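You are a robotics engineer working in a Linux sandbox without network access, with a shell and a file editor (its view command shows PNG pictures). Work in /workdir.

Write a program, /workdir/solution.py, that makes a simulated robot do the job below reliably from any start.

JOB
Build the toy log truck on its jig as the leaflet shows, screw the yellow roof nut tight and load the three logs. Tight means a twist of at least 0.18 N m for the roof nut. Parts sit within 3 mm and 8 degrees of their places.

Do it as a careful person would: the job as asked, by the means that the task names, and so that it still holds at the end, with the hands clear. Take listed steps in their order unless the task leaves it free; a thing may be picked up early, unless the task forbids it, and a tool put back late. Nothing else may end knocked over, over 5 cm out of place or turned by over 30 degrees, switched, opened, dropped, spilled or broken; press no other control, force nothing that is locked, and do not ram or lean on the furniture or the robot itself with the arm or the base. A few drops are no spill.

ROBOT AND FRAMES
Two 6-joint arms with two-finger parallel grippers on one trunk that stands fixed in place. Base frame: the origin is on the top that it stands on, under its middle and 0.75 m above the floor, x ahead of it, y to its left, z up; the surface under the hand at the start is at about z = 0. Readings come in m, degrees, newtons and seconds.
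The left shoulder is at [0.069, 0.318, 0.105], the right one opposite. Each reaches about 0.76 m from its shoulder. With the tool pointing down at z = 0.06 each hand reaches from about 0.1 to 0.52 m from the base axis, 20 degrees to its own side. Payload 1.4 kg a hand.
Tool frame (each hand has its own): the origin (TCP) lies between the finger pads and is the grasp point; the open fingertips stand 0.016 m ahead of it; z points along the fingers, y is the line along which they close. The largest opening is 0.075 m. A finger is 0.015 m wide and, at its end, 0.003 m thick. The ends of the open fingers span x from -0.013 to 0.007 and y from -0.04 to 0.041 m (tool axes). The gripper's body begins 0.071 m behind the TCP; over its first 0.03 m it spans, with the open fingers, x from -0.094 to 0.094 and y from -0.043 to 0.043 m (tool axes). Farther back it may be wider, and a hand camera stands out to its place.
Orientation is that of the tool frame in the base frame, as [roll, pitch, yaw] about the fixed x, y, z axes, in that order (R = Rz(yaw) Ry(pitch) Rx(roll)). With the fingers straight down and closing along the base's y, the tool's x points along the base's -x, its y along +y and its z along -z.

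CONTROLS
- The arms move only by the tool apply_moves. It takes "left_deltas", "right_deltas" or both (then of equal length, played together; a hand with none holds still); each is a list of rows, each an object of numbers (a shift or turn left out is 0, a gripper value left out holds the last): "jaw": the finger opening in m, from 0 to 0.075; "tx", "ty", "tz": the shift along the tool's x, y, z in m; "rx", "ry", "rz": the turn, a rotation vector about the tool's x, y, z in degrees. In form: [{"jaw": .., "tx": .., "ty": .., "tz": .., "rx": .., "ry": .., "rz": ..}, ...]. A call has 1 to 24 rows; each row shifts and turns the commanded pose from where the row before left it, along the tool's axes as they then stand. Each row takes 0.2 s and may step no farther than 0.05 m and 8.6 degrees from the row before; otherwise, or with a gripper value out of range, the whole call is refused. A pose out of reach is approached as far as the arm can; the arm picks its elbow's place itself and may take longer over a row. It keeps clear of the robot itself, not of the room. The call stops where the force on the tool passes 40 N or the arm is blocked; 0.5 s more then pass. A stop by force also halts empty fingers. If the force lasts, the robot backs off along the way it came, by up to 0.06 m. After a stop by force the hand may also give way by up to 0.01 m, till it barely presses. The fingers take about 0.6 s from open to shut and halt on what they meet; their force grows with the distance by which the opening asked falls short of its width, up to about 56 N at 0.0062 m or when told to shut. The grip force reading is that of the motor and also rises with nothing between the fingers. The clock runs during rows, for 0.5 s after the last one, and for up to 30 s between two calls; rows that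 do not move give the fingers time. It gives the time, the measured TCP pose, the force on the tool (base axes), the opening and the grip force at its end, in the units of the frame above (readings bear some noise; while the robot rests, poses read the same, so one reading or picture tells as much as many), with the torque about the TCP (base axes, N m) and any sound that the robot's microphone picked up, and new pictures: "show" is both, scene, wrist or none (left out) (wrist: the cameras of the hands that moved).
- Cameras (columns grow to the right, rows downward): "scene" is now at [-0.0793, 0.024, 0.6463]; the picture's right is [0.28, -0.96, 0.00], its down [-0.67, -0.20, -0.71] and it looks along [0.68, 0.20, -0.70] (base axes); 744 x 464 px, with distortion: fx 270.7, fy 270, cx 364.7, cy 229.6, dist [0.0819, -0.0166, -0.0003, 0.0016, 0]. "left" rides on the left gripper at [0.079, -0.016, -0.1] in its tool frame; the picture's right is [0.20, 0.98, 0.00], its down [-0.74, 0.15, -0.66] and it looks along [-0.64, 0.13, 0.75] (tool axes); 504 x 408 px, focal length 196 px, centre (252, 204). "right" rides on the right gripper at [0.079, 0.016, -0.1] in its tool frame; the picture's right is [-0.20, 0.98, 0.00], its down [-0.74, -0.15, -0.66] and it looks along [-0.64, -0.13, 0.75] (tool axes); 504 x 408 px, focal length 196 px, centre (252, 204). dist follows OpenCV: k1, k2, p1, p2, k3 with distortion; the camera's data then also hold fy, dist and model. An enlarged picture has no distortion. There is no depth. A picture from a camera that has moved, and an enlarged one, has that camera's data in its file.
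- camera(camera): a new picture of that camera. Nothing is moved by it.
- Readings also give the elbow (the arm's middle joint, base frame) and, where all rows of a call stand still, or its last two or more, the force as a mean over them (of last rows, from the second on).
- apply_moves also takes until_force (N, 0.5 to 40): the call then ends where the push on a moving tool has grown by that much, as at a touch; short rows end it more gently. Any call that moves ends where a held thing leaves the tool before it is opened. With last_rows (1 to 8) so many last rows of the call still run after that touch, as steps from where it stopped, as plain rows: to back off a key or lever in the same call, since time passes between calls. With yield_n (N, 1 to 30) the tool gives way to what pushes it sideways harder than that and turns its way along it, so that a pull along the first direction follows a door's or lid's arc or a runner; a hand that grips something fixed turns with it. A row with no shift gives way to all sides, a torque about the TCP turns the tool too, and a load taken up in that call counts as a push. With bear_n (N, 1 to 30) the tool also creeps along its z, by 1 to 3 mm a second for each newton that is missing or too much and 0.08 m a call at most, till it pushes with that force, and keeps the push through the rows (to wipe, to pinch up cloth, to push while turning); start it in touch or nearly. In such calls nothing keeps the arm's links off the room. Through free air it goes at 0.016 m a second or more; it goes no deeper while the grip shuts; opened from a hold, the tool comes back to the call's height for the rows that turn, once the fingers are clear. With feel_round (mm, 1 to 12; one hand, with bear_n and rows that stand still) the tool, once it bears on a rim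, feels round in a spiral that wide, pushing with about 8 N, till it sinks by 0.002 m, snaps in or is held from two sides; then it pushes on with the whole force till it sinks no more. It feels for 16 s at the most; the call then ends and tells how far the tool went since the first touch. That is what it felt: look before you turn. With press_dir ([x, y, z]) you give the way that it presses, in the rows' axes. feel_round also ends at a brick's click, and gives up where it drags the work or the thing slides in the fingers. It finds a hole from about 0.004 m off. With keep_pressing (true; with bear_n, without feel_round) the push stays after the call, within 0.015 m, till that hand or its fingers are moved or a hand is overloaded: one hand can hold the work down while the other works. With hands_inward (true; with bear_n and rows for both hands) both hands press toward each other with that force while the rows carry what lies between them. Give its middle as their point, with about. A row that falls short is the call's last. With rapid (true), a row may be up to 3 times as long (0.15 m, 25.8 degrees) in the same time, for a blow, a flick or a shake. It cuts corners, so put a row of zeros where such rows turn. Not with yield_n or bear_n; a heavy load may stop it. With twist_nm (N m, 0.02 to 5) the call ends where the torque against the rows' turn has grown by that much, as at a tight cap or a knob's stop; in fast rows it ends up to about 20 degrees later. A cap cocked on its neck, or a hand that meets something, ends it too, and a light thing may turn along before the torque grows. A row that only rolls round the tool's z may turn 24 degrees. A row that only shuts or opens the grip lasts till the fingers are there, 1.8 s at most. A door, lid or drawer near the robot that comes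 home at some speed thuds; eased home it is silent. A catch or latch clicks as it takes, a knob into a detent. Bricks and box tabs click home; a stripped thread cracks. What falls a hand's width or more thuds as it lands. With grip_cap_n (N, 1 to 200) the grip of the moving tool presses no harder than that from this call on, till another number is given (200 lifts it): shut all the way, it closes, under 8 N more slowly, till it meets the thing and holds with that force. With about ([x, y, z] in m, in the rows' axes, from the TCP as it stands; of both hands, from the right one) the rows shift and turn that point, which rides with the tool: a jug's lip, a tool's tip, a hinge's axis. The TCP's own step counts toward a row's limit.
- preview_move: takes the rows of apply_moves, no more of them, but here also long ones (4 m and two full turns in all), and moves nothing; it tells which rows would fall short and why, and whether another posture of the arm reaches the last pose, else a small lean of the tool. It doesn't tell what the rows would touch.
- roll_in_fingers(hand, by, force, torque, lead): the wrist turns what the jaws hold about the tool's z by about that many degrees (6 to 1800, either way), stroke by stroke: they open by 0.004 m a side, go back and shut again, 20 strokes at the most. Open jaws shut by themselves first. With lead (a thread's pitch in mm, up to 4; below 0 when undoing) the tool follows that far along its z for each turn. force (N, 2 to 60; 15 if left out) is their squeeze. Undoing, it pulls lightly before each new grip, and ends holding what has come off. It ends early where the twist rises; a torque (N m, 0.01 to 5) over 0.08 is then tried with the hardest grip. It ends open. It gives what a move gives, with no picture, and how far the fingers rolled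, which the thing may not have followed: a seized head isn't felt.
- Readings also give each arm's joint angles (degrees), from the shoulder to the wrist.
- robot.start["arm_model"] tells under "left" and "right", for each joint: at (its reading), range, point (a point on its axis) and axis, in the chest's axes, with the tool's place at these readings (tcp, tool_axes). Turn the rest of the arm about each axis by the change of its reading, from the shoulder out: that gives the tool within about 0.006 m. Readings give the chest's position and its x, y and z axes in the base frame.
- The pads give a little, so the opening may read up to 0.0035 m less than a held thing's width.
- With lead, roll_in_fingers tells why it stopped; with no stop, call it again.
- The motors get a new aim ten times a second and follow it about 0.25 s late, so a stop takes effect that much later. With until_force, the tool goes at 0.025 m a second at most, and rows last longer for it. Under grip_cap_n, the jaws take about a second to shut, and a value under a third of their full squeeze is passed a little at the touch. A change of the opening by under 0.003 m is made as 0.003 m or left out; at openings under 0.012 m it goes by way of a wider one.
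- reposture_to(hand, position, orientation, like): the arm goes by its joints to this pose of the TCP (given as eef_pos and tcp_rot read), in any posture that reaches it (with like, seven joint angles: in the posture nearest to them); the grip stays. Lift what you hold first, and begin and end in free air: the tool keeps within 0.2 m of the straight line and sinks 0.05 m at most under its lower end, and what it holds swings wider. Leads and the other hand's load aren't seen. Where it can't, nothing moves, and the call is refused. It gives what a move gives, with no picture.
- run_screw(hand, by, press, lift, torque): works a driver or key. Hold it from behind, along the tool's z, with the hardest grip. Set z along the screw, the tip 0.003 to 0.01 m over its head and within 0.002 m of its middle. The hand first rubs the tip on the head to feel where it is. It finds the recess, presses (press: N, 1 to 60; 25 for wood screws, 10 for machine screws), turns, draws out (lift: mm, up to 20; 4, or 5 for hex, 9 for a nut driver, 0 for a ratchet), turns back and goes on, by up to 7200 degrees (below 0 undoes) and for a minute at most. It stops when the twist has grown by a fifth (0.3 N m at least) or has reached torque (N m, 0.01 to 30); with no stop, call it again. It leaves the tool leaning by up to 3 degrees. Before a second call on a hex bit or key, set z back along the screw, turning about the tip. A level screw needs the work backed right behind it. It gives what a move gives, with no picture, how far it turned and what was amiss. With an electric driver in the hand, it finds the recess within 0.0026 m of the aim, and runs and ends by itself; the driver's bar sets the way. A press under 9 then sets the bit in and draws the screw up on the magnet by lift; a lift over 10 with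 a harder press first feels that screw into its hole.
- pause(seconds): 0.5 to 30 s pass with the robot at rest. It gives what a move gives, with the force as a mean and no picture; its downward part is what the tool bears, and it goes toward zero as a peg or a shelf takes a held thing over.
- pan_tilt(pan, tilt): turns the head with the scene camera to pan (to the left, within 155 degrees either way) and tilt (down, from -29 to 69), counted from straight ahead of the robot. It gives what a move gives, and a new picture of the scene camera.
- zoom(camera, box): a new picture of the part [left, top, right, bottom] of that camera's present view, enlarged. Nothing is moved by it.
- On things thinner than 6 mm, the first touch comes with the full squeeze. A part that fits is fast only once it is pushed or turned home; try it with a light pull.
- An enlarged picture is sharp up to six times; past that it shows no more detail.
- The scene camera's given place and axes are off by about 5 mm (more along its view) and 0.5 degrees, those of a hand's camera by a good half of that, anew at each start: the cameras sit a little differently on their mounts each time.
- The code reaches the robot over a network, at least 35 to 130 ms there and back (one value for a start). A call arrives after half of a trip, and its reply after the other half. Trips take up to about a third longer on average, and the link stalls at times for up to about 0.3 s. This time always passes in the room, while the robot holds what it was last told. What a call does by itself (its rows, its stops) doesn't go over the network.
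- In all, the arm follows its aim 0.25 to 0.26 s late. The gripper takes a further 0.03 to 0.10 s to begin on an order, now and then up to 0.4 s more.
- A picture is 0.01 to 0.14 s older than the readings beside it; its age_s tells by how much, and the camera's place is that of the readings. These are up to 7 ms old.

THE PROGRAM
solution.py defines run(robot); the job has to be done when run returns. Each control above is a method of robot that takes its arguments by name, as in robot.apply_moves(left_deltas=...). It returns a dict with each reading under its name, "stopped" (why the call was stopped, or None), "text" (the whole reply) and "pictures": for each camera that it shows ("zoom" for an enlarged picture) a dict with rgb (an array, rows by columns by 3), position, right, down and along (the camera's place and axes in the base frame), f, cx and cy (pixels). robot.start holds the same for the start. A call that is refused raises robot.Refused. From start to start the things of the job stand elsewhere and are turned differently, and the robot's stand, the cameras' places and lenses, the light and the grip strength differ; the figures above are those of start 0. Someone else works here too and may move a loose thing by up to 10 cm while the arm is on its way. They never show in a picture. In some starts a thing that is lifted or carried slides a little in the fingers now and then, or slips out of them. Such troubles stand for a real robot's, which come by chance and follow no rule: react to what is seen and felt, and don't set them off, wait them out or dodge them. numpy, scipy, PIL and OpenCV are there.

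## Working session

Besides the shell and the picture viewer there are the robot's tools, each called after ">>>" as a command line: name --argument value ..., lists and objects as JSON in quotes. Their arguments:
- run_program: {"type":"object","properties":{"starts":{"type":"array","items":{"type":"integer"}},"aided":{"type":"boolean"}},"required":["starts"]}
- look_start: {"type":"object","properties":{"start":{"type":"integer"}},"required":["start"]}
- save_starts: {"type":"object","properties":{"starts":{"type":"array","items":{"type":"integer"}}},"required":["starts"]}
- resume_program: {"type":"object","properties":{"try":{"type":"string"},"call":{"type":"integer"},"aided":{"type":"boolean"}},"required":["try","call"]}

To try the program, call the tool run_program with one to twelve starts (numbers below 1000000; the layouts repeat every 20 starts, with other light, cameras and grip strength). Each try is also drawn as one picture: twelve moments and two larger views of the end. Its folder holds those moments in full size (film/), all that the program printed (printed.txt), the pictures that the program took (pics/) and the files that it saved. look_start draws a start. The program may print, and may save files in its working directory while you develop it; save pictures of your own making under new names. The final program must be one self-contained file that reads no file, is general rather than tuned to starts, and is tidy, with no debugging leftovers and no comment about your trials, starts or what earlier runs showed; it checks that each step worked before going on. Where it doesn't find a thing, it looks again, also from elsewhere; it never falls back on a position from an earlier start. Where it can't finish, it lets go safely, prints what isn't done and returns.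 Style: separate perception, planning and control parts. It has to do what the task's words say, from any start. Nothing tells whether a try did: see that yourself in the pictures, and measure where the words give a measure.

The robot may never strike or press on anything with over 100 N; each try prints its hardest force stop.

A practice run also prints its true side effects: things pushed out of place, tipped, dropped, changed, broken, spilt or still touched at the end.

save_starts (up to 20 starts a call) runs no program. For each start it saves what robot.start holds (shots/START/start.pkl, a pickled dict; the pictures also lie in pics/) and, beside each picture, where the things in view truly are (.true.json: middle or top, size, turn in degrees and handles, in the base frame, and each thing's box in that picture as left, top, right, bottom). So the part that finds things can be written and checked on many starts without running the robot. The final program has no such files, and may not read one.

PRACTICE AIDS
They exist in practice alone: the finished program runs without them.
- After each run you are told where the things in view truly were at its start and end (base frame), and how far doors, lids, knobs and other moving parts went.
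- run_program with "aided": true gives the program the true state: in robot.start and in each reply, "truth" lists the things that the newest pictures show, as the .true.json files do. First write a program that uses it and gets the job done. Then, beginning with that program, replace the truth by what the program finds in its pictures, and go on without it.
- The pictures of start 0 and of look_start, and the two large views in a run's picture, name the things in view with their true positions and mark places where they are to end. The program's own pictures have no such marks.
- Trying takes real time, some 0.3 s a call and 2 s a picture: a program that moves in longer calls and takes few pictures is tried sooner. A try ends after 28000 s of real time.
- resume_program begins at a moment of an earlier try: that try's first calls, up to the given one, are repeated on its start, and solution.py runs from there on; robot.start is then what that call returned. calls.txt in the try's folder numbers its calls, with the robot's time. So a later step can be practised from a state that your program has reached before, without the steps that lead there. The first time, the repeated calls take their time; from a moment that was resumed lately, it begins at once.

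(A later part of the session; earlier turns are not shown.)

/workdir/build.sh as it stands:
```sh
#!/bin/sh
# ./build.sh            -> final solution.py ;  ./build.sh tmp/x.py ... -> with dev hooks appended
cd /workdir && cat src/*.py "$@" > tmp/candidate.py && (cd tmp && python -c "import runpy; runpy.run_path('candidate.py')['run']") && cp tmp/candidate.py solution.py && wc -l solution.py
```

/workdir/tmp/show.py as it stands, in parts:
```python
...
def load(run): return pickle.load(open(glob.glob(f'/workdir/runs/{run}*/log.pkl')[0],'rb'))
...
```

```bash
cd /workdir; cat src/k_job.py
```

```text
# ======================================================================================================
# Control: the job
# ======================================================================================================

PARTS = (CAB, DECK, WHEELS, HOOD, ROOF, NUT, STACK, STAKE, LOG)
KINDS = (CHASSIS, RACK, *PARTS)
LOOKOUTS = ((75, 0.33), (-45, 0.38), (5, 0.34))
HOVER, ENTRY, PRESS = 3 * MM, 7 * MM, 4 * MM
SWAYS = np.array([1.5, 2.0, 2.5, 3.0]) * MM
NUDGED = spread((0.4, 0.4, 0.02), (0.02, 0.02, 0.2))
SNUG, TIGHT = 0.12, 0.4
MOST_ATTEMPTS, MOST_STRAIGHTENINGS = 12, 3


class Builder:
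    def __init__(self, robot):
        self.bench = Bench(robot.start)
        self.belief, self.hand = self.bench.belief, self.bench.hand
        self.eyes, self.planner, self.arm = Eyes(robot, self.bench), Planner(self.bench), Arm(robot, self.bench)
        self.seated, self.askew, self.straightenings = {}, [], 0
        self.grasp = self.striving = None

    # ---- Getting about and finding things ----

    def travel(self, pose):
        self.arm.follow(self.planner.route(pose))

    def back_off(self, height):
        self.arm.follow(self.planner.way_up(np.clip(0.22 - self.hand.pose[2, 3], 0, height)))

    def go_to_lookout(self, azimuth, reach, height=0.21, lean=20):
        place = self.bench.kinematics.base * (1, 1, 0) + rotation(Z * azimuth * DEG) @ (reach, 0, height)
        self.travel(frame(place, tool_axes(azimuth * DEG, lean * DEG)))

    def get_to_know_the_bench(self):
        eyes = self.eyes
        for lookout in LOOKOUTS:
            self.go_to_lookout(*lookout)
            if self.bench.one(MAT) is None:
                if not eyes.find_mat():
                    continue
                eyes.find_leaflet()
            eyes.survey(KINDS)
            eyes.take_bearings()
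        if self.bench.one(CHASSIS) is None:
            raise Mishap("the chassis is not to be seen")
        self.go_to_lookout(0, 0.25, 0.185, 10)
        eyes.take_bearings()
        for opening in (0.025, 0.075):
            self.arm.jaw(opening)
            eyes.calibrate_mount()

    def keep_track(self):
        """Looks for all that is missing or has ceased to show in its place; what is nowhere else may just be hidden."""
        bench = self.bench
        doubtful = [thing for kind in PARTS for thing in bench.loose(kind) if thing.missed]
        for thing in doubtful:
            bench.forget(thing)
        if any(bench.lacks(kind) for kind in KINDS):
            self.eyes.survey(KINDS)
        for thing in doubtful:
            if bench.lacks(thing.kind) and self.eyes.is_free(thing.kind, thing.world()):
                bench.things.append(thing)

    def pick_out(self, seat):
        """The loose part at a seat, else the nearest of those that failed least, unless a close look belies it."""
        def rank(thing):
            failures = sum(np.linalg.norm(pose[:3, 3] - thing.middle()) < 45 * MM for pose in self.bench.shunned)
            reach = np.linalg.norm(thing.middle() - self.bench.kinematics.base)
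            return not self.is_near(thing, seat, 30 * MM), failures, reach

        for _ in range(seat.kind.count + 2):
            thing = min(self.bench.loose(seat.kind), default=None, key=rank)
            if thing is None or self.eyes.examine("scene", thing):
                break
        return thing if thing in self.bench.things else None

    def find(self, seat):
        """A loose part for a seat; it is searched for if none is known."""
        self.keep_track()
        for lookout in LOOKOUTS:
            if thing := self.pick_out(seat):
                return thing
            self.go_to_lookout(*lookout)
            self.eyes.survey([seat.kind])
            if not self.bench.loose(seat.kind) and (view := self.eyes.take_bearings()):
                self.eyes.adopt([view], seat.kind, 0.5, any_way=True)
        if thing := self.pick_out(seat):
            return thing
        raise Mishap(f"no loose {seat.kind.name} is to be seen")

    def look_down_on(self, point):
        x, y, _ = point - self.bench.kinematics.base
        self.go_to_lookout(np.arctan2(y, x) / DEG, np.clip(np.hypot(x, y) - 0.03, 0.22, 0.42))
        self.eyes.take_bearings()

    # ---- Taking ----

    def watch_loose(self, thing, points=None):
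        """Measures a loose thing from close by, and forgets it if it is gone."""
        self.eyes.watch(thing, [self.eyes.picture("left", points)])
        if thing.missed:
            self.bench.forget(thing)
            raise Mishap(f"the {thing.kind.name} is no longer where it was")

    def take(self, thing, transfer):
        arm, hand, grasp = self.arm, self.hand, transfer.grasp
        planned, tool = thing.world(), thing.world() @ grasp.tool

        def above(height):
            return self.within_reach(raised(thing.kind.twin(thing.world(), planned) @ grasp.tool, height))

        self.striving = tool
        arm.jaw(grasp.opening(transfer.room))
        self.travel(above(LIFT))
        self.eyes.watch(thing, [self.eyes.picture("left")])
        found = self.eyes.examine("left", thing)
        length, angle = distance(above(0), tool)
        if not found or length > 10 * MM or angle > 10 * DEG:
            raise Mishap(f"the {thing.kind.name} lies otherwise than it seemed")
        arm.settle(above(LIFT), 2 * MM)
        for height, points in ((11 * MM, None), (0, thing.surroundings())):
            if arm.lower(above(height), 15 * MM, 5 * MM) > 5 * MM:
                raise Mishap(f"the fingers met something on their way to the {thing.kind.name}")
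            self.watch_loose(thing, points)
        arm.settle(above(0), MM, 2)
        held = inverse(hand.pose) @ thing.kind.twin(thing.world(), planned)
        self.grip(thing, grasp)
        point = transform(held, grasp.point)
        square_up = rotation_between(held[:3, :3] @ grasp.tool[:3, 1], Y)
        held = frame(point * (1, 0, 1), square_up) @ frame(-point) @ held
        if thing.kind in (WHEELS, LOG):
            self.bench.chocks.append((thing.shape, thing.world()))
        self.bench.put_in_hand(thing, held, spread((0.6, 0.3, 0.6), (0.6, 1.2, 0.6)))
        self.grasp = grasp
        arm.follow([self.within_reach(raised(hand.pose, height)) for height in (LIFT / 2, LIFT)])
        self.watch_held(thing)
        self.check_hold(thing)

    def within_reach(self, pose, pivot=None):
        return self.planner.leaned(pose, pose[:3, 3] if pivot is None else pivot, 2 * DEG)

    def grips(self, grasp):
        return -4.5 * MM < self.bench.opening - grasp.width < 2.5 * MM

    def grip(self, thing, grasp):
        self.arm.jaw(0)
        if not self.grips(grasp):
            raise Mishap(f"the fingers did not close on the {thing.kind.name}")

    def watch_held(self, thing, seat=None, height=0.0):
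        """Measures the held thing, and if it is at some height above a seat, also the part that it goes onto."""
        if not self.grips(self.grasp):
            raise Mishap(f"the {thing.kind.name} slipped")
        views, others = [self.eyes.picture("left")], ()
        if seat is not None:
            spot, others = self.bench.seat_pose(seat)[:3, 3] + Z * (height + 8 * MM), [self.bench.one(seat.base)]
            views += [self.eyes.picture("left", corners(spot, 0.022)), self.eyes.picture("scene", corners(spot, 0.05))]
        fits = [fit for fit in self.eyes.watch(thing, views, *others) if fit.count > 30]
        thing.missed = bool(fits) and max(fit.support for fit in fits) < 0.3
        if thing.missed:
            raise Mishap(f"the {thing.kind.name} is no longer between the fingers as it was")

    def check_hold(self, thing):
        """Has the way planned anew if the thing no longer lies between the pads as was planned."""
        length, angle = distance(self.grasp.slid(thing).tool, self.grasp.tool)
        if length > 5 * MM or angle > 7 * DEG:
            self.grasp = self.grasp.slid(thing)
            raise Mishap(f"the {thing.kind.name} slid in the fingers")

    # ---- Leaving ----

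    def hand_over(self, thing, seat, transfer, height):
        """The hand pose that has the held thing at a height above its seat."""
        goal = raised(thing.kind.twin(self.bench.seat_pose(seat), transfer.hand @ thing.pose), height)
        return self.within_reach(goal @ inverse(thing.pose), goal[:3, 3])

    def off_seat(self, thing, seat, point=None):
        """The step from a seat to where a thing is, in the axes of the seat's base, about its middle or another point."""
        local = frame(thing.shape.middle if point is None else point)
        step = difference(thing.world() @ local, thing.kind.twin(self.bench.seat_pose(seat), thing.world()) @ local)
        return (step.reshape(2, 3) @ self.bench.one(seat.base).world()[:3, :3]).ravel()

    def is_near(self, thing, seat, radius):
        return np.linalg.norm(self.off_seat(thing, seat)[:3]) < radius

    def height_over(self, thing, seat):
        return self.off_seat(thing, seat, np.multiply(seat.lead, MM))[2]

    def watch_seat(self, thing, seat, height):
        self.belief.loosen(self.bench.one(CHASSIS), NUDGED)
        self.belief.shake(self.hand, 0.12 * DEG)
        self.watch_held(thing, seat, height)

    def line_up(self, thing, seat, transfer, height):
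        for _ in range(4):
            self.check_hold(thing)
            self.arm.settle(self.hand_over(thing, seat, transfer, height), tries=2)
            self.watch_seat(thing, seat, height)
            miss = difference(self.hand_over(thing, seat, transfer, height), self.hand.pose)
            if np.linalg.norm(miss[:2]) < MM and np.linalg.norm(miss[3:]) < DEG:
                break

    def pass_gate(self, thing, seat, transfer, gate):
        """Lines the thing up just above a height where it must enter, and eases it in; a miss is allowed for next time."""
        allowance = np.zeros(3)
        for attempt, sway in enumerate(SWAYS):
            self.line_up(thing, seat, transfer, gate + HOVER)
            goal = self.hand_over(thing, seat, transfer, gate - ENTRY - attempt * 1.5 * MM)
            self.arm.wiggle(shifted(goal, allowance), sway)
            self.watch_seat(thing, seat, gate - ENTRY)
            if self.height_over(thing, seat) < gate - 4.2 * MM:
                return
            miss = difference(self.hand.pose, self.hand_over(thing, seat, transfer, gate))[:3] * (1, 1, 0)
            allowance = np.clip(allowance - miss / 2, -2 * MM, 2 * MM)
            self.arm.follow([raised(self.hand.pose, gate + HOVER - self.off_seat(thing, seat)[2])])
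        raise Mishap(f"the {seat.name} does not go in")

    def slide_down(self, thing, seat, transfer, height, tolerance):
        """Lowers a thing that has entered, looking now and then; where it is held up it is wiggled.

        The last few millimetres are left to its weight if they do not come with one wiggle.
        """
        sways, sway = iter(SWAYS), 0
        while (remaining := self.height_over(thing, seat) - height) > tolerance:
            stage = height + max(remaining - 25 * MM, 0)
            goal = self.hand_over(thing, seat, transfer, stage or -PRESS)
            if sway:
                self.check_hold(thing)
                self.arm.wiggle(goal, sway)
                tolerance = max(tolerance, 3.5 * MM)
            else:
                self.arm.lower(goal, 13 * MM, 2 * PRESS)
            self.watch_seat(thing, seat, stage)
            held_up = self.height_over(thing, seat) - stage > tolerance
            sway = next(sways, None) if held_up else 0
            if sway is None:
                raise Mishap(f"the {seat.name} sticks on its way down")

    def part_with(self, thing, parent):
        """From now on the held thing is taken to rest on another, or on the bench if that is None."""
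        pose = thing.world() if parent is None else inverse(parent.world()) @ thing.world()
        self.belief.reset(thing, pose, parent, spread(1, 1))
        self.grasp = None

    def open_fingers(self, room=LEAVING_ROOM):
        self.arm.jaw(round(min(self.bench.opening + MM + 2 * room, 0.075), 3))

    def let_go(self):
        self.arm.ease(self.hand.pose)
        self.open_fingers()
        self.back_off(35 * MM)

    def put_on_seat(self, thing, seat, transfer):
        gates = [gate * MM for gate in seat.gates]
        self.travel(self.hand_over(thing, seat, transfer, gates[0] + 10 * MM))
        self.watch_seat(thing, seat, gates[0] + 10 * MM)
        if seat.screwed:
            return self.start_thread(thing, seat, transfer, gates[0])
        for gate in gates:
            if gate < gates[0]:
                self.slide_down(thing, seat, transfer, gate + HOVER + 2 * MM, 4 * MM)
            self.pass_gate(thing, seat, transfer, gate)
        if seat.drop:
            self.slide_down(thing, seat, transfer, seat.drop * MM + HOVER, 2.5 * MM)
            self.line_up(thing, seat, transfer, seat.drop * MM)
        else:
            self.slide_down(thing, seat, transfer, 0.0, 1.3 * MM)
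        self.part_with(thing, self.bench.one(CHASSIS))
        self.let_go()

    def put_on_mat(self, thing, transfer):
        def above(height):
            goal = raised(thing.kind.twin(transfer.destination, transfer.hand @ thing.pose), height)
            return self.within_reach(goal @ inverse(thing.pose))

        self.travel(above(LIFT))
        for height, stride, give in ((10 * MM, 10 * MM, 4 * MM), (-1.5 * MM, 3 * MM, 2 * MM)):
            self.eyes.watch(thing, [self.eyes.picture("left")])
            self.arm.lower(above(height), stride, give)
        self.part_with(thing, None)
        self.let_go()
        self.bench.forget(thing)

    def sits(self, thing, seat, rise=0.0):
        """Whether a thing that was let go is on its seat, or up to `rise` above it; if not it counts as loose."""
        chassis = self.bench.one(CHASSIS)
        nominal = inverse(chassis.world()) @ thing.kind.twin(self.bench.seat_pose(seat), thing.world())
        self.belief.loosen(chassis, NUDGED)
        self.belief.reset(thing, raised(nominal, rise / 2), chassis, spread((1.2, 1.2, 1.2 + rise / 3 / MM), 1.2))
        views = (("left", None), ("left", thing.surroundings()), ("scene", thing.surroundings()))
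        support = max(self.eyes.look(camera, points, [thing])[thing].support for camera, points in views)
        miss = self.off_seat(thing, seat)
        height = np.clip(miss[2], 0, rise)
        if support < CONFIRMED or np.linalg.norm(miss[:3] - Z * height) > 2.8 * MM or np.linalg.norm(miss[3:]) > 6 * DEG:
            self.belief.reset(thing, thing.world(), None, spread(2, 2))
            thing.missed = support < CONFIRMED
            return False
        level = raised(nudged(nominal, difference(thing.pose, nominal) * (1, 1, 0, 0, 0, 1)), height)
        self.belief.reset(thing, level, chassis, spread((0.4, 0.4, 0.2), (0.2, 0.2, 0.4)))
        return True

    # ---- The nut ----

    def start_thread(self, nut, seat, transfer, gate):
        """Sets the nut on the post's tip and screws it on from there."""
        self.line_up(nut, seat, transfer, gate + HOVER)
        self.arm.lower(self.hand_over(nut, seat, transfer, gate - PRESS), 3 * MM, PRESS)
        self.watch_seat(nut, seat, gate)
        height = self.height_over(nut, seat)
        if height > gate + 1.5 * MM or np.linalg.norm(self.off_seat(nut, seat)[:2]) > 4 * MM:
            raise Mishap(f"the {seat.name} is not on the post")
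        self.part_with(nut, self.bench.one(CHASSIS))
        self.belief.reset(nut, raised(seat.pose, height), nut.parent, spread((0.2, 0.2, 0.6), 0.2))
        self.screw_down(nut, seat, transfer)

    def take_hold_at_post(self, thing, seat):
        """Grips the nut or the roof where it sits on the post: the grip."""
        grip = self.planner.grip_in_place(thing, seat)
        self.arm.jaw(grip.grasp.opening(TURNING_ROOM))
        self.travel(self.within_reach(raised(self.hand_at_post(thing, grip), 25 * MM)))
        self.watch_post()
        self.arm.lower(self.hand_at_post(thing, grip), 15 * MM, 5 * MM)
        self.arm.settle(self.hand_at_post(thing, grip))
        self.grip(thing, grip.grasp)
        return grip

    def hand_at_post(self, thing, grip, angle=0.0):
        return turned_about(shifted(grip.hand, thing.world()[:3, 3] - grip.destination[:3, 3]), thing.middle(), Z * angle)

    def watch_post(self):
        """Measures how far down the nut is, and how the cab and the roof under it are turned."""
        nut, cab, roof = (self.bench.one(kind) for kind in (NUT, CAB, ROOF))
        self.belief.loosen(self.bench.one(CHASSIS), NUDGED)
        self.belief.loosen(nut, spread((0, 0, 0.5), 0))
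        for thing in (cab, roof):
            self.belief.loosen(thing, spread(0, (0, 0, 2)))
        self.belief.shake(self.hand, 0.12 * DEG)
        for camera in ("scene", "left"):
            self.eyes.look(camera, corners(nut.middle(), 0.045), [nut, cab, roof], 2)

    def turn_round_post(self, thing, grip, goal, stride, sink=0.0, **options):
        """Turns the hand about the post to an angle: the angle that it gets to."""
        def angle():
            return difference(self.hand.pose, self.hand_at_post(thing, grip))[5]

        angles = np.linspace(angle(), goal, int(abs(goal - angle()) / stride) + 2)[1:]
        self.arm.follow([raised(self.hand_at_post(thing, grip, angle), -sink) for angle in angles], smooth=False, **options)
        return angle()

    def cab_turn(self):
        """The angle by which the cab and its roof are out of line with the chassis."""
        poses = [kind.twin(self.bench.one(kind).pose, np.eye(4)) for kind in (CAB, ROOF)]
        return np.mean([rotation_vector(pose)[2] for pose in poses])

    def straighten_cab(self):
        """Turns the roof, and the cab with it, back into line before the nut clamps them."""
        self.straightenings += 1
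        seat, roof = next((seat, thing) for seat, thing in self.seated.items() if seat.kind is ROOF)
        self.back_off(LIFT)
        grip = self.take_hold_at_post(roof, seat)
        angle = self.turn_round_post(roof, grip, -self.cab_turn(), 4 * DEG, free=False)
        for thing in (roof, self.bench.one(CAB)):
            thing.correct(np.r_[np.zeros(5), angle])
        self.let_go()

    def screw_down(self, nut, seat, grip):
        """Turns the gripped nut stroke by stroke till it is snug on the roof, and then tightens it."""
        arm, snug, lobe = self.arm, False, 2 * np.pi / NUT_LOBES
        for _ in range(24):
            last, first = self.planner.stroke(self.hand_at_post(nut, grip), nut.middle())
            if snug:
                while arm.twist() < TIGHT and angle > last + 4 * DEG:
                    self.turn_round_post(nut, grip, angle := angle - 4 * DEG, np.inf, free=False)
                if arm.twist() >= TIGHT:
                    return self.let_go()
            else:
                stride = (8 if self.height_over(nut, seat) > 2.5 * MM else 4) * DEG
                angle = self.turn_round_post(nut, grip, last, stride, MM, free=False, twist_nm=SNUG)
                stopped = arm.reply["stopped"]
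                self.watch_post()
                snug = stopped and self.height_over(nut, seat) < 1.5 * MM
            arm.jaw(grip.grasp.opening(TURNING_ROOM))
            angle += (first - angle) // lobe * lobe
            self.turn_round_post(nut, grip, angle, 8 * DEG)
            self.watch_post()
            if abs(self.cab_turn()) > 3 * DEG and self.straightenings < MOST_STRAIGHTENINGS:
                self.straighten_cab()
                return self.screw_down(nut, seat, self.take_hold_at_post(nut, seat))
            arm.settle(self.hand_at_post(nut, grip, angle), MM, 2)
            self.grip(nut, grip.grasp)
        raise Mishap(f"the {seat.name} does not get tight")

    # ---- The steps ----

    def plan(self, thing, seat):
        """The next hop of a part. If there is none the part may have been seen wrongly, and is looked at from above."""
        try:
            return self.planner.transfer(thing, seat, self.grasp)
        except Mishap:
            if self.grasp is None:
                self.striving, thing.missed = thing.world(), True
                self.look_down_on(thing.middle())
                if self.eyes.examine("left", thing) and thing.missed:
                    self.bench.forget(thing)
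            raise

    def install(self, seat):
        """Brings a part to its seat, or one hop nearer."""
        thing = self.bench.one(seat.kind)
        if seat.screwed and thing and thing.parent is self.bench.one(CHASSIS):
            self.screw_down(thing, seat, self.take_hold_at_post(thing, seat))
        else:
            thing = self.bench.held() or self.find(seat)
            if thing.parent is None and self.is_near(thing, seat, 12 * MM) and self.claim(thing, seat):
                return
            transfer = self.plan(thing, seat)
            if self.grasp is None:
                self.take(thing, transfer)
            self.striving = transfer.hand
            if not transfer.direct:
                return self.put_on_mat(thing, transfer)
            self.put_on_seat(thing, seat, transfer)
        if not self.sits(thing, seat):
            raise Mishap(f"the {seat.name} does not sit in its place")
        self.seated[seat] = thing

    def claim(self, thing, seat):
        """Whether a part that was not put down as planned is on its seat anyway; a nut may be anywhere on its thread."""
        sits = self.sits(thing, seat, seat.screwed * (seat.gates[0] + 1) * MM)
        if sits and not seat.screwed:
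            self.seated[seat] = thing
        return sits

    def recover(self, seat, keep_hold):
        """Gets the hand out into free air after a mishap; a part that it still holds is kept or set down on the mat."""
        thing, clear = self.bench.held(), (seat.gates[0] + 10) * MM
        if thing is None:
            self.open_fingers()
            return self.back_off(LIFT)
        aside = np.linalg.norm(self.off_seat(thing, seat)[:2])
        at_seat = aside < 15 * MM and self.height_over(thing, seat) < clear + 5 * MM
        self.arm.jaw(0)
        if self.bench.opening < 3 * MM:
            self.part_with(thing, None)
            self.back_off(LIFT)
            return self.claim(thing, seat) if at_seat else self.bench.forget(thing)
        if at_seat:
            self.travel(self.hand_over(thing, seat, Transfer(self.grasp, self.hand.pose, None, True), clear))
        if thing.missed or not (keep_hold and self.grips(self.grasp)):
            self.put_on_mat(thing, self.planner.setting_down(thing, self.grasp))

    def complete(self, seat):
        """Tries a step till it has worked or has been tried too often, shunning the hand poses at which it failed."""
        self.bench.shunned.clear()
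        for attempt in range(1, MOST_ATTEMPTS + 1):
            try:
                self.striving = self.hand.pose
                self.install(seat)
            except Mishap as mishap:
                print(f"{seat.name}: {mishap}")
                self.bench.shunned.append(self.striving)
                try:
                    self.recover(seat, keep_hold=attempt % 3 and attempt < MOST_ATTEMPTS)
                except Mishap as second:
                    print(f"{seat.name}: {second}")
            if seat in self.seated:
                return
        self.make_do(seat)

    def make_do(self, seat):
        """A log that lies a little askew and cannot be taken up again does not hold up the rest."""
        near = [thing for thing in self.bench.loose(seat.kind) if self.is_near(thing, seat, 12 * MM)]
        if not (seat.drop and near):
            raise Mishap(f"the {seat.name} could not be put in its place")
        self.part_with(near[0], self.bench.one(CHASSIS))
        self.seated[seat] = near[0]
        self.askew.append(seat)

    def inspect(self):
        """Looks the truck over from above and from the side; a part that shows in neither no longer counts as seated."""
        chassis, parts = self.bench.one(CHASSIS), self.seated.values()
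        self.look_down_on(chassis.middle())
        for thing in parts:
            self.belief.loosen(thing, spread(1.5, 1.5))
        views = [self.eyes.look("left", chassis.surroundings(), parts)]
        self.go_to_lookout(*LOOKOUTS[0])
        views.append(self.eyes.look("scene", chassis.surroundings(), parts))
        for seat, thing in list(self.seated.items()):
            supports = [fits[thing].support for fits in views if fits[thing].count > 25]
            if supports and max(supports) < 0.2:
                self.bench.forget(self.seated.pop(seat))

    def build(self, steps):
        self.get_to_know_the_bench()
        for _ in range(2):
            for seat in steps:
                if seat not in self.seated:
                    self.complete(seat)
            self.inspect()
            if len(self.seated) == len(steps):
                return

    def withdraw(self):
        """Sets down whatever is still held, and lifts the hand clear."""
        thing = self.bench.held()
        if thing is not None:
            self.put_on_mat(thing, self.planner.setting_down(thing, self.grasp))
        self.back_off(LIFT)


def run(robot):
    builder, steps = Builder(robot), leaflet_steps()
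    for action in (lambda: builder.build(steps), builder.withdraw):
        try:
            action()
        except Exception as trouble:
            print(f"Stopped: {trouble}")
    undone = [seat.name for seat in steps if seat not in builder.seated or seat in builder.askew]
    if undone:
        print(f"Not done: {', '.join(undone)}.")
    else:
        print("The truck is built, its roof nut is tight and the logs are loaded.")
```

```bash
cd /workdir; sed -n 405,480p runs/045_start216/calls.txt | awk '{printf "%s %s %s | ", $1,$2,$4} END{print ""}'; python3 - <<'E'
import glob,os,json
fs=sorted(glob.glob('runs/045_start216/pics/*.json'),key=lambda p:int(os.path.basename(p).split('_')[0]))
for f in fs:
    d=json.load(open(f)); n=int(os.path.basename(f).split('_')[0])
    p=d['position']
    if 430<n<490: print(os.path.basename(f),[round(v,3) for v in p],[round(v,2) for v in d['along']],round(d['f']))
E
```

```text
405 396.5 zoom | 406 397.9 zoom | 407 400.1 apply_moves | 408 406.0 apply_moves | 409 406.1 zoom | 410 406.3 zoom | 411 407.5 apply_moves | 412 408.5 apply_moves | 413 409.5 apply_moves | 414 409.6 zoom | 415 410.6 apply_moves | 416 410.7 zoom | 417 411.8 apply_moves | 418 412.8 apply_moves | 419 414.0 apply_moves | 420 414.1 zoom | 421 420.5 apply_moves | 422 420.6 zoom | 423 420.7 zoom | 424 420.8 zoom | 425 422.2 apply_moves | 426 423.2 apply_moves | 427 423.2 zoom | 428 423.3 zoom | 429 423.4 zoom | 430 424.8 apply_moves | 431 425.8 apply_moves | 432 425.8 zoom | 433 425.9 zoom | 434 426.0 zoom | 435 427.4 apply_moves | 436 428.3 apply_moves | 437 428.4 zoom | 438 428.5 zoom | 439 428.6 zoom | 440 429.9 apply_moves | 441 430.9 apply_moves | 442 431.9 apply_moves | 443 432.0 zoom | 444 432.1 zoom | 445 432.2 zoom | 446 437.4 apply_moves | 447 437.4 zoom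 | 448 437.6 zoom | 449 438.9 apply_moves | 450 444.2 apply_moves | 451 445.8 apply_moves | 452 445.9 zoom | 453 446.1 zoom | 454 447.3 apply_moves | 455 448.3 apply_moves | 456 456.5 apply_moves | 457 458.6 apply_moves | 458 458.7 zoom | 459 458.9 zoom | 460 460.1 apply_moves | 461 465.5 apply_moves | 462 467.1 apply_moves | 463 467.2 zoom | 464 467.4 zoom | 465 468.5 apply_moves | 466 469.5 apply_moves | 467 477.3 apply_moves | 468 479.1 apply_moves | 469 479.2 zoom | 470 479.4 zoom | 471 480.6 apply_moves | 472 486.0 apply_moves | 473 487.3 apply_moves | 474 487.4 zoom | 475 487.6 zoom | 476 488.8 apply_moves | 477 489.8 apply_moves | 478 490.7 apply_moves | 479 497.8 apply_moves | 480 499.9 apply_moves | 
431_zoom.json [0.209, 0.273, 0.161] [0.98, 0.13, -0.13] 685
432_zoom.json [-0.093, 0.042, 0.637] [0.54, 0.34, -0.77] 1696
436_zoom.json [0.211, 0.273, 0.196] [0.98, 0.13, -0.12] 196
437_zoom.json [0.211, 0.273, 0.196] [0.98, 0.13, -0.12] 685
438_zoom.json [-0.093, 0.042, 0.637] [0.54, 0.34, -0.77] 1696
439_zoom.json [-0.093, 0.042, 0.637] [0.54, 0.34, -0.77] 1707
440_zoom.json [-0.093, 0.042, 0.637] [0.54, 0.34, -0.77] 1707
444_zoom.json [0.204, 0.009, 0.179] [-0.4, -0.55, -0.73] 196
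445_zoom.json [0.204, 0.009, 0.179] [-0.4, -0.55, -0.73] 687
449_zoom.json [0.2, 0.009, 0.149] [-0.38, -0.55, -0.74] 196
451_zoom.json [0.199, 0.008, 0.139] [-0.38, -0.55, -0.74] 685
455_zoom.json [0.199, 0.009, 0.179] [-0.37, -0.55, -0.75] 196
457_zoom.json [0.239, 0.289, 0.246] [0.81, 0.0, -0.59] 196
458_zoom.json [0.239, 0.289, 0.246] [0.81, 0.0, -0.59] 687
459_zoom.json [-0.093, 0.042, 0.637] [0.54, 0.34, -0.77] 1700
462_zoom.json [0.236, 0.292, 0.236] [0.82, -0.01, -0.57] 196
463_zoom.json [0.236, 0.292, 0.236] [0.82, -0.01, -0.57] 685
464_zoom.json [-0.093, 0.042, 0.637] [0.54, 0.34, -0.77] 1698
467_zoom.json [0.235, 0.292, 0.236] [0.83, -0.01, -0.56] 196
468_zoom.json [0.235, 0.292, 0.236] [0.83, -0.01, -0.56] 687
469_zoom.json [-0.093, 0.042, 0.637] [0.54, 0.34, -0.77] 1698
473_zoom.json [0.234, 0.293, 0.234] [0.83, -0.01, -0.56] 196
474_zoom.json [0.234, 0.293, 0.234] [0.83, -0.01, -0.56] 685
475_zoom.json [-0.093, 0.042, 0.637] [0.54, 0.34, -0.77] 1698
479_zoom.json [0.234, 0.293, 0.228] [0.84, -0.02, -0.54] 196
480_zoom.json [0.234, 0.293, 0.228] [0.84, -0.02, -0.54] 687
481_zoom.json [-0.093, 0.042, 0.637] [0.54, 0.34, -0.77] 1700
483_zoom.json [-0.093, 0.042, 0.637] [0.54, 0.34, -0.77] 1677
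484_zoom.json [0.367, 0.383, 0.243] [-0.17, -0.73, -0.66] 412
488_zoom.json [-0.093, 0.042, 0.637] [0.54, 0.34, -0.77] 1677
489_zoom.json [0.359, 0.188, 0.238] [-0.16, 0.77, -0.62] 393
```

```bash
cd /workdir; sed -n 446,660p runs/045_start216/calls.txt | awk '{d=$2-p; p=$2; printf "%s %s%.1f | ", $1,substr($4,1,1),d} END{print ""}'; python3 - <<'E'
import glob,os,json
fs=sorted(glob.glob('runs/045_start216/pics/*.json'),key=lambda p:int(os.path.basename(p).split('_')[0]))
for f in fs:
    d=json.load(open(f)); n=int(os.path.basename(f).split('_')[0])
    p=d['position']
    if 488<n<690 and p[2]<.6: print(n,[round(v,3) for v in p],round(d['f']),end=' | ')
E
```

```text
446 a437.4 | 447 z0.0 | 448 z0.2 | 449 a1.3 | 450 a5.3 | 451 a1.6 | 452 z0.1 | 453 z0.2 | 454 a1.2 | 455 a1.0 | 456 a8.2 | 457 a2.1 | 458 z0.1 | 459 z0.2 | 460 a1.2 | 461 a5.4 | 462 a1.6 | 463 z0.1 | 464 z0.2 | 465 a1.1 | 466 a1.0 | 467 a7.8 | 468 a1.8 | 469 z0.1 | 470 z0.2 | 471 a1.2 | 472 a5.4 | 473 a1.3 | 474 z0.1 | 475 z0.2 | 476 a1.2 | 477 a1.0 | 478 a0.9 | 479 a7.1 | 480 a2.1 | 481 z0.1 | 482 z0.2 | 483 a1.2 | 484 a5.4 | 485 a1.4 | 486 z0.0 | 487 z0.3 | 488 a1.2 | 489 a0.9 | 490 a7.8 | 491 a2.2 | 492 z0.1 | 493 z0.2 | 494 a1.2 | 495 a5.4 | 496 a1.4 | 497 z0.1 | 498 z0.2 | 499 a1.2 | 500 a1.0 | 501 a7.0 | 502 a1.3 | 503 z0.1 | 504 z0.2 | 505 a1.3 | 506 a5.4 | 507 a1.3 | 508 z0.1 | 509 z0.2 | 510 a1.2 | 511 a1.0 | 512 a7.8 | 513 a1.8 | 514 z0.0 | 515 z0.3 | 516 a1.0 | 517 a5.4 | 518 a1.4 | 519 z0.0 | 520 z0.3 | 521 a1.1 | 522 a1.0 | 523 a8.3 | 524 a1.4 | 525 z0.1 | 526 z0.2 | 527 a1.2 | 528 a5.4 | 529 a1.4 | 530 z0.0 | 531 z0.3 | 532 a1.1 | 533 a1.0 | 534 a1.2 | 535 a8.6 | 536 a7.8 | 537 a2.5 | 538 z0.1 | 539 z0.2 | 540 a1.2 | 541 a5.6 | 542 a1.4 | 543 z0.1 | 544 z0.2 | 545 a1.1 | 546 a1.0 | 547 a1.0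 | 548 a9.0 | 549 a7.9 | 550 a2.7 | 551 z0.0 | 552 z0.3 | 553 a1.2 | 554 a5.5 | 555 a1.4 | 556 z0.0 | 557 z0.2 | 558 a1.2 | 559 a1.0 | 560 a8.2 | 561 a5.2 | 562 a1.0 | 563 a1.1 | 564 a2.3 | 565 a4.3 | 566 z0.1 | 567 z0.2 | 568 a1.2 | 569 a0.9 | 570 a1.0 | 571 a1.0 | 572 a1.0 | 573 a1.3 | 574 z0.0 | 575 z0.2 | 576 a1.0 | 577 a2.4 | 578 z0.1 | 579 z0.2 | 580 a1.1 | 581 a1.0 | 582 a1.0 | 583 a1.0 | 584 a0.9 | 585 a1.0 | 586 a1.2 | 587 a1.0 | 588 a1.0 | 589 a1.0 | 590 z0.0 | 591 z0.3 | 592 z0.2 | 593 z0.2 | 594 a4.4 | 595 z0.1 | 596 z0.3 | 597 a1.3 | 598 a1.1 | 599 a0.9 | 600 z0.1 | 601 a1.2 | 602 z0.1 | 603 a1.2 | 604 a1.0 | 605 a1.0 | 606 a1.2 | 607 z0.1 | 608 a5.0 | 609 z0.1 | 610 z0.1 | 611 z0.1 | 612 a1.9 | 613 a1.0 | 614 z0.0 | 615 z0.2 | 616 z0.0 | 617 a1.6 | 618 a1.0 | 619 z0.1 | 620 z0.0 | 621 z0.1 | 622 a1.9 | 623 z0.1 | 624 z0.1 | 625 z0.1 | 626 a1.9 | 627 z0.0 | 628 z0.1 | 629 z0.1 | 630 a6.0 | 631 z0.0 | 632 z0.1 | 633 z0.1 | 634 a1.4 | 635 z0.1 | 636 z0.1 | 637 z0.1 | 638 a1.4 | 639 a1.0 | 640 a1.0 | 641 z0.0 | 642 z0.3 | 643 z0.2 | 644 z0.2 | 645 a4.1 | 646 z0.1 | 647 z0.3 | 648 a1.1 | 649 a1.0 | 650 a1.0 | 651 z0.1 | 652 a1.1 | 653 z0.1 | 654 a1.2 | 655 a1.0 | 656 a0.9 | 657 a1.2 | 658 z0.1 | 659 a5.2 | 660 z0.0 | 
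489 [0.359, 0.188, 0.238] 393 | 496 [0.368, 0.382, 0.243] 415 | 501 [0.362, 0.189, 0.237] 391 | 507 [0.367, 0.382, 0.242] 410 | 513 [0.36, 0.19, 0.234] 385 | 520 [0.367, 0.381, 0.24] 407 | 526 [0.36, 0.189, 0.233] 389 | 532 [0.368, 0.383, 0.24] 414 | 537 [0.36, 0.19, 0.234] 387 | 544 [0.367, 0.383, 0.24] 412 | 549 [0.362, 0.19, 0.233] 391 | 555 [0.367, 0.382, 0.239] 412 | 561 [0.36, 0.191, 0.232] 384 | 567 [0.367, 0.382, 0.239] 411 | 572 [0.361, 0.189, 0.232] 391 | 581 [0.368, 0.382, 0.239] 409 | 586 [0.359, 0.188, 0.231] 393 | 595 [0.366, 0.382, 0.238] 409 | 600 [0.356, 0.189, 0.229] 388 | 611 [0.255, 0.229, 0.253] 402 | 619 [0.249, 0.238, 0.228] 375 | 623 [0.335, 0.184, 0.23] 438 | 634 [0.305, 0.192, 0.265] 196 | 635 [0.305, 0.192, 0.265] 687 | 639 [0.357, 0.185, 0.192] 196 | 640 [0.357, 0.185, 0.192] 687 | 644 [0.356, 0.184, 0.161] 196 | 646 [0.356, 0.185, 0.149] 685 | 651 [0.355, 0.186, 0.186] 196 | 654 [0.313, 0.313, 0.244] 196 | 655 [0.313, 0.313, 0.244] 685 | 659 [0.313, 0.313, 0.234] 196 | 660 [0.313, 0.313, 0.234] 685 | 664 [0.314, 0.312, 0.234] 196 | 665 [0.314, 0.312, 0.234] 687 | 668 [0.314, 0.312, 0.234] 196 | 669 [0.314, 0.312, 0.234] 685 | 672 [0.314, 0.312, 0.234] 196 | 673 [0.314, 0.312, 0.234] 687 | 676 [0.313, 0.312, 0.224] 196 | 677 [0.313, 0.312, 0.224] 685 | 680 [0.313, 0.313, 0.219] 196 | 681 [0.313, 0.313, 0.219] 687 | 686 [0.311, 0.313, 0.252] 196 | 687 [0.311, 0.313, 0.252] 685 | 
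```

```bash
cd /workdir; python3 -c "
from PIL import Image, ImageDraw
import glob,os
fs=[f for f in sorted(glob.glob('runs/045_start216/pics/*.png'),key=lambda p:int(os.path.basename(p).split('_')[0])) if 594<=int(os.path.basename(f).split('_')[0])<=632]
print([os.path.basename(f) for f in fs])
fs=fs[:12]
W=Image.new('RGB',(1600,3*325))
for i,f in enumerate(fs):
    im=Image.open(f).convert('RGB'); im.thumbnail((400,325)); ImageDraw.Draw(im).text((5,5),os.path.basename(f),fill=(255,255,0)); W.paste(im,((i%4)*400,(i//4)*325))
W.save('tmp/m216.png')"
cat > solution.py <<'E'
def run(robot):
    s = robot.start
    print({k: s[k] for k in ("time", "stopped", "left_eef_pos", "left_tcp_rot", "left_force", "left_moment", "left_width", "left_grip_force")})
    print(s["text"][:700])
E
```

```text
['594_zoom.png', '595_zoom.png', '599_zoom.png', '600_zoom.png', '610_zoom.png', '611_zoom.png', '618_zoom.png', '619_zoom.png', '622_zoom.png', '623_zoom.png']
```

View /workdir/tmp/m216.png

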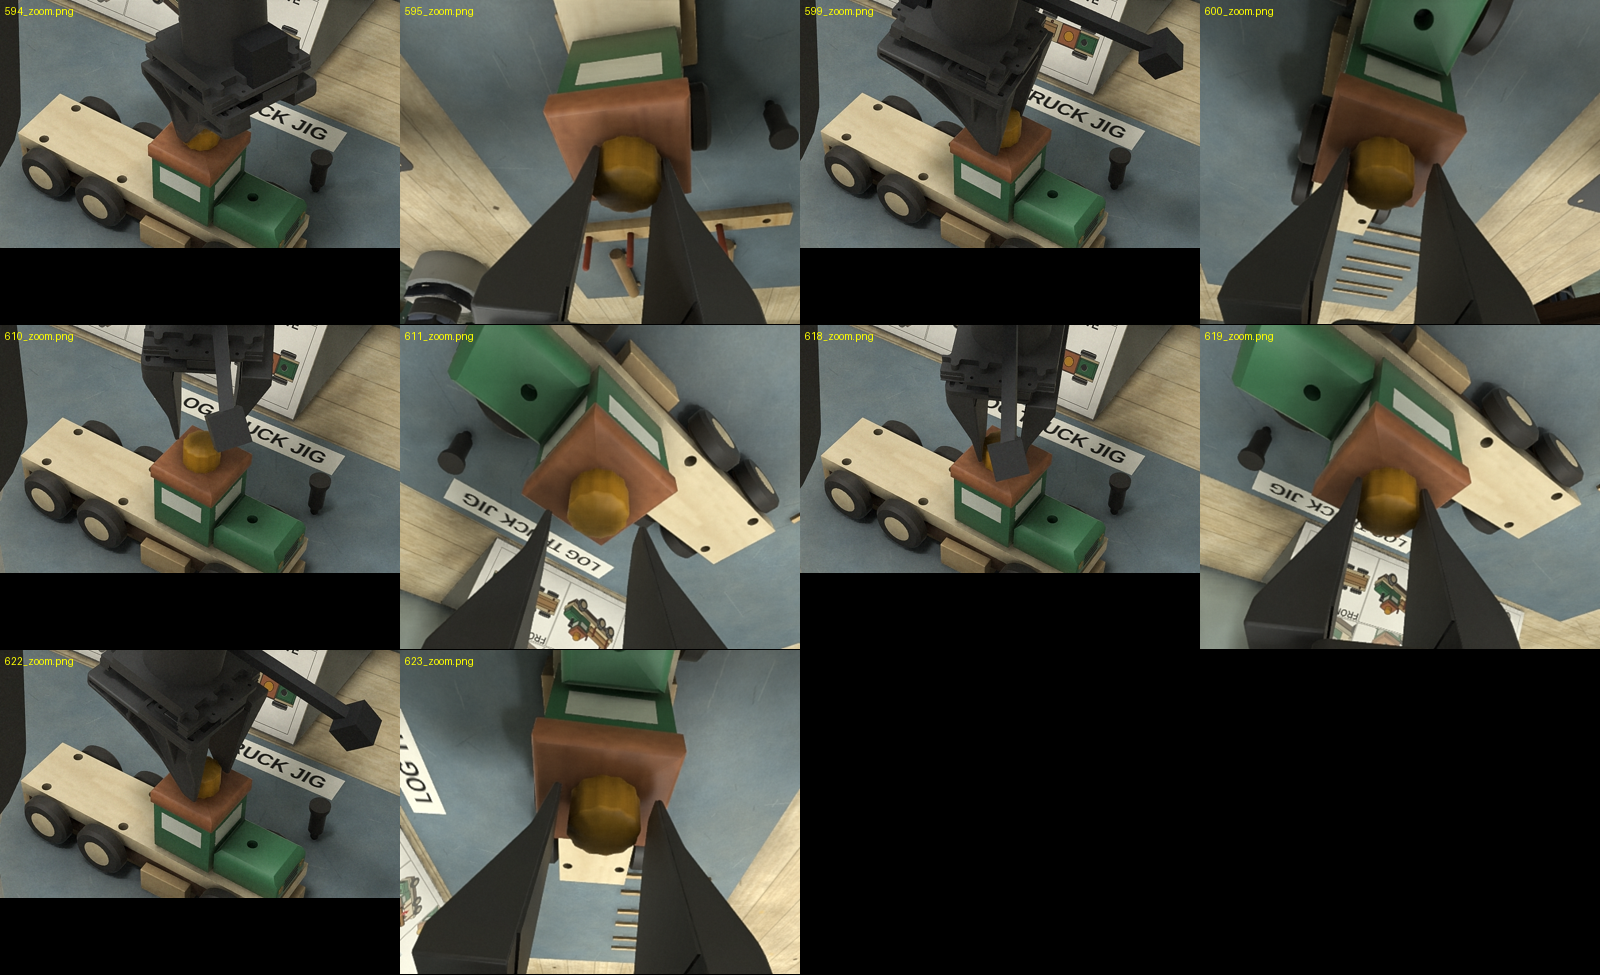

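>>> resume_program --try "045_start216" --call 561

```text
start 216: the program ran to its end; ended at 667 s after 0 calls; force stops 1, the hardest at 40 N; side effects: truck nut is still touched; picture: runs/046_start216/film.png
truly, at the start (base frame, m): wheel set middle [0.262, 0.529, 0.035], turned -90.0 degrees; wheel set middle [0.262, 0.614, 0.035], turned -90.0 degrees; wheel set middle [0.262, 0.699, 0.035], turned -90.0 degrees; truck deck middle [0.377, 0.631, 0.019], turned -90.0 degrees; truck cab middle [0.457, 0.464, 0.043], turned 79.0 degrees; truck hood middle [0.468, 0.569, 0.025], turned -128.0 degrees; cab roof middle [0.455, 0.728, 0.019], turned 176.0 degrees; exhaust stack middle [0.436, 0.223, 0.033], turned -162.0 degrees; load stake middle [0.247, 0.08, 0.039], turned -90.0 degrees; load stake middle [0.297, 0.08, 0.039], turned -90.0 degrees; load stake middle [0.347, 0.08, 0.039], turned -90.0 degrees; load stake middle [0.397, 0.08, 0.039], turned -90.0 degrees; toy log middle [0.267, -0.032, 0.02], turned -150.0 degrees; toy log middle [0.337, -0.032, 0.02], turned -150.0 degrees; toy log middle [0.407, -0.032, 0.02], turned -148.0 degrees; roof nut middle [0.164, -0.042, 0.017], turned -78.0 degrees
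truly, at the end (base frame, m): wheel set middle [0.346, 0.425, 0.036], turned -92.0 degrees; wheel set middle [0.344, 0.365, 0.036], turned -92.0 degrees; wheel set middle [0.34, 0.24, 0.036], turned 88.0 degrees; truck deck middle [0.342, 0.331, 0.051], turned -92.0 degrees; truck cab middle [0.342, 0.29, 0.091], turned -3.0 degrees; truck hood middle [0.34, 0.233, 0.073], turned -92.0 degrees; cab roof middle [0.343, 0.29, 0.118], turned 87.0 degrees; exhaust stack middle [0.436, 0.223, 0.033], turned -162.0 degrees; load stake middle [0.247, 0.08, 0.039], turned -90.0 degrees; load stake middle [0.297, 0.08, 0.039], turned -90.0 degrees; load stake middle [0.347, 0.08, 0.039], turned -90.0 degrees; load stake middle [0.397, 0.08, 0.039], turned -90.0 degrees; toy log middle [0.267, -0.032, 0.02], turned 178.0 degrees; toy log middle [0.337, -0.032, 0.02], turned 175.0 degrees; toy log middle [0.407, -0.032, 0.02], turned 1.0 degrees; truck chassis middle [0.343, 0.332, 0.08], turned -92.0 degrees
{'time': 666.8, 'stopped': 'stopped in row 16 (left hand): the force on the tool passed its limit at 40 N (the readings are from after the stop); the commanded pose is now the measured one', 'left_eef_pos': [0.342, 0.2934, 0.148], 'left_tcp_rot': [176.1, 9.9, 119.5], 'left_force': [0.3, 0.3, -0.3], 'left_moment': [0.02, -0.12, 0.09], 'left_width': 0.0275, 'left_grip_force': 52.7}
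time: 666.8
left_eef_pos: [0.342, 0.2934, 0.148]
left_tcp_rot: [176.1, 9.9, 119.5]
left_force: [0.3, 0.3, -0.3]
left_moment: [0.02, -0.12, 0.09]
left_width: 0.0275
left_grip_force: 52.7
left_joint angles: [5.1, -0.4, 0.0, 98.9, 72.6, 84.1, -54.5]
left_elbow: [0.078, 0.2979, 0.3691]
right_eef_pos: [0.3976, -0.2962, 0.1243]
right_tcp_rot: [179.7, -1.9, -179.9]
right_force: [-0.3, 0.5, 0.2]
right_moment: [-0.01, 0.03, 0.01]
right_width: 0.075
right_grip_force: 0.1
right_joint angles: [0.4, 26.6, 0.0, 72.2, 83.2, 89.7, 0.4]
right_elbow: [0.1981, -0.2991, 0.3412]
left joints allow a turn about the tool's z of: [60.0, -180.0]
chest position: [-0.0002, -0.0, 0.105]
chest axes: [[1.0, 0.0, 0.0], [0.
```

>>> resume_program --try "045_start216" --call 586

```text
start 216: the program ran to its end; ended at 693 s after 0 calls; force stops 1, the hardest at 40 N; side effects: truck nut is still touched; picture: runs/047_start216/film.png
truly, at the start (base frame, m): wheel set middle [0.262, 0.529, 0.035], turned -90.0 degrees; wheel set middle [0.262, 0.614, 0.035], turned -90.0 degrees; wheel set middle [0.262, 0.699, 0.035], turned -90.0 degrees; truck deck middle [0.377, 0.631, 0.019], turned -90.0 degrees; truck cab middle [0.457, 0.464, 0.043], turned 79.0 degrees; truck hood middle [0.468, 0.569, 0.025], turned -128.0 degrees; cab roof middle [0.455, 0.728, 0.019], turned 176.0 degrees; exhaust stack middle [0.436, 0.223, 0.033], turned -162.0 degrees; load stake middle [0.247, 0.08, 0.039], turned -90.0 degrees; load stake middle [0.297, 0.08, 0.039], turned -90.0 degrees; load stake middle [0.347, 0.08, 0.039], turned -90.0 degrees; load stake middle [0.397, 0.08, 0.039], turned -90.0 degrees; toy log middle [0.267, -0.032, 0.02], turned -150.0 degrees; toy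 log middle [0.337, -0.032, 0.02], turned -150.0 degrees; toy log middle [0.407, -0.032, 0.02], turned -148.0 degrees; roof nut middle [0.164, -0.042, 0.017], turned -78.0 degrees
truly, at the end (base frame, m): wheel set middle [0.346, 0.425, 0.036], turned -92.0 degrees; wheel set middle [0.344, 0.365, 0.036], turned -92.0 degrees; wheel set middle [0.34, 0.24, 0.036], turned 88.0 degrees; truck deck middle [0.342, 0.331, 0.051], turned -92.0 degrees; truck cab middle [0.342, 0.29, 0.091], turned -3.0 degrees; truck hood middle [0.34, 0.233, 0.073], turned -92.0 degrees; cab roof middle [0.343, 0.29, 0.118], turned 87.0 degrees; exhaust stack middle [0.436, 0.223, 0.033], turned -162.0 degrees; load stake middle [0.247, 0.08, 0.039], turned -90.0 degrees; load stake middle [0.297, 0.08, 0.039], turned -90.0 degrees; load stake middle [0.347, 0.08, 0.039], turned -90.0 degrees; load stake middle [0.397, 0.08, 0.039], turned -90.0 degrees; toy log middle [0.267, -0.032, 0.02], turned 179.0 degrees; toy log middle [0.337, -0.032, 0.02], turned 176.0 degrees; toy log middle [0.407, -0.032, 0.02], turned 1.0 degrees; roof nut middle [0.342, 0.29, 0.137], turned 42.0 degrees
{'time': 693.3, 'stopped': None, 'left_eef_pos': [0.3392, 0.2851, 0.1486], 'left_tcp_rot': [-178.7, 12.7, -117.5], 'left_force': [1.0, -0.9, 0.3], 'left_moment': [0.11, 0.15, 0.41], 'left_width': 0.027, 'left_grip_force': 52.7}
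time: 693.3
left_eef_pos: [0.3392, 0.2851, 0.1486]
left_tcp_rot: [-178.7, 12.7, -117.5]
left_force: [1.0, -0.9, 0.3]
left_moment: [0.11, 0.15, 0.41]
left_width: 0.027
left_grip_force: 52.7
left_joint angles: [1.5, -0.1, 0.0, 98.2, 75.1, 100.8, 63.2]
left_elbow: [0.079, 0.2989, 0.3691]
right_eef_pos: [0.3976, -0.2962, 0.1243]
right_tcp_rot: [179.7, -1.9, -179.9]
right_force: [-0.3, 0.5, 0.2]
right_moment: [-0.01, 0.03, 0.01]
right_width: 0.075
right_grip_force: 0.1
right_joint angles: [0.4, 26.6, 0.0, 72.2, 83.2, 89.7, 0.4]
right_elbow: [0.1981, -0.2991, 0.3412]
left joints allow a turn about the tool's z of: [190.0, -50.0]
chest position: [-0.0002, -0.0, 0.105]
chest axes: [[1.0, 0.0, 0.0],
```

```bash
cd /workdir; cp solution.py tmp/probe.py; ./build.sh; md5sum solution.py
```

```text
2529 solution.py
cf41b3aaf4d241737e3376e37d3ad0e1  solution.py
```

```bash
cd /workdir; cmp solution.py runs/045_start219/solution.py && cmp solution.py runs/044_start200/solution.py && echo same; grep -n -i -E "open\(|pickle|truth|aided|trial|debug|todo|start [0-9]|imwrite|np\.(load|save)" solution.py; grep -n -E "^(import|from) " solution.py; python3 - <<'E'
import glob,os,json
from PIL import Image, ImageDraw
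fs=sorted(glob.glob('runs/045_start214/pics/*.json'),key=lambda p:int(os.path.basename(p).split('_')[0]))
sel=[]
for f in fs[-75:]:
    d=json.load(open(f)); p=d['position']
    if p[2]<.6 and p[1]<0.2: sel.append(f[:-5]+'.png'); print(os.path.basename(f),[round(v,3) for v in p],round(d['f']))
sel=sel[-12:]
W=Image.new('RGB',(1600,3*325))
for i,f in enumerate(sel):
    im=Image.open(f).convert('RGB'); im.thumbnail((400,325)); ImageDraw.Draw(im).text((5,5),os.path.basename(f),fill=(255,255,0)); W.paste(im,((i%4)*400,(i//4)*325))
W.save('tmp/m214.png')
E
```

```text
same
6:import itertools
7:from dataclasses import dataclass, field
8:from functools import cached_property, lru_cache
10:import cv2
11:import numpy as np
12:from numpy.lib.stride_tricks import sliding_window_view
13:from scipy.linalg import block_diag
14:from scipy.spatial import ConvexHull
15:from scipy.spatial.transform import Rotation
914_zoom.json [0.326, 0.068, 0.164] 196
915_zoom.json [0.326, 0.068, 0.164] 371
922_zoom.json [0.328, 0.07, 0.132] 196
924_zoom.json [0.327, 0.067, 0.12] 396
929_zoom.json [0.327, 0.068, 0.157] 196
980_zoom.json [0.38, 0.067, 0.158] 196
981_zoom.json [0.38, 0.067, 0.158] 366
986_zoom.json [0.381, 0.068, 0.13] 196
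993_zoom.json [0.381, 0.071, 0.156] 196
994_zoom.json [0.381, 0.071, 0.156] 379
1002_zoom.json [0.382, 0.07, 0.131] 196
1004_zoom.json [0.382, 0.069, 0.121] 406
1009_zoom.json [0.382, 0.071, 0.153] 196
```

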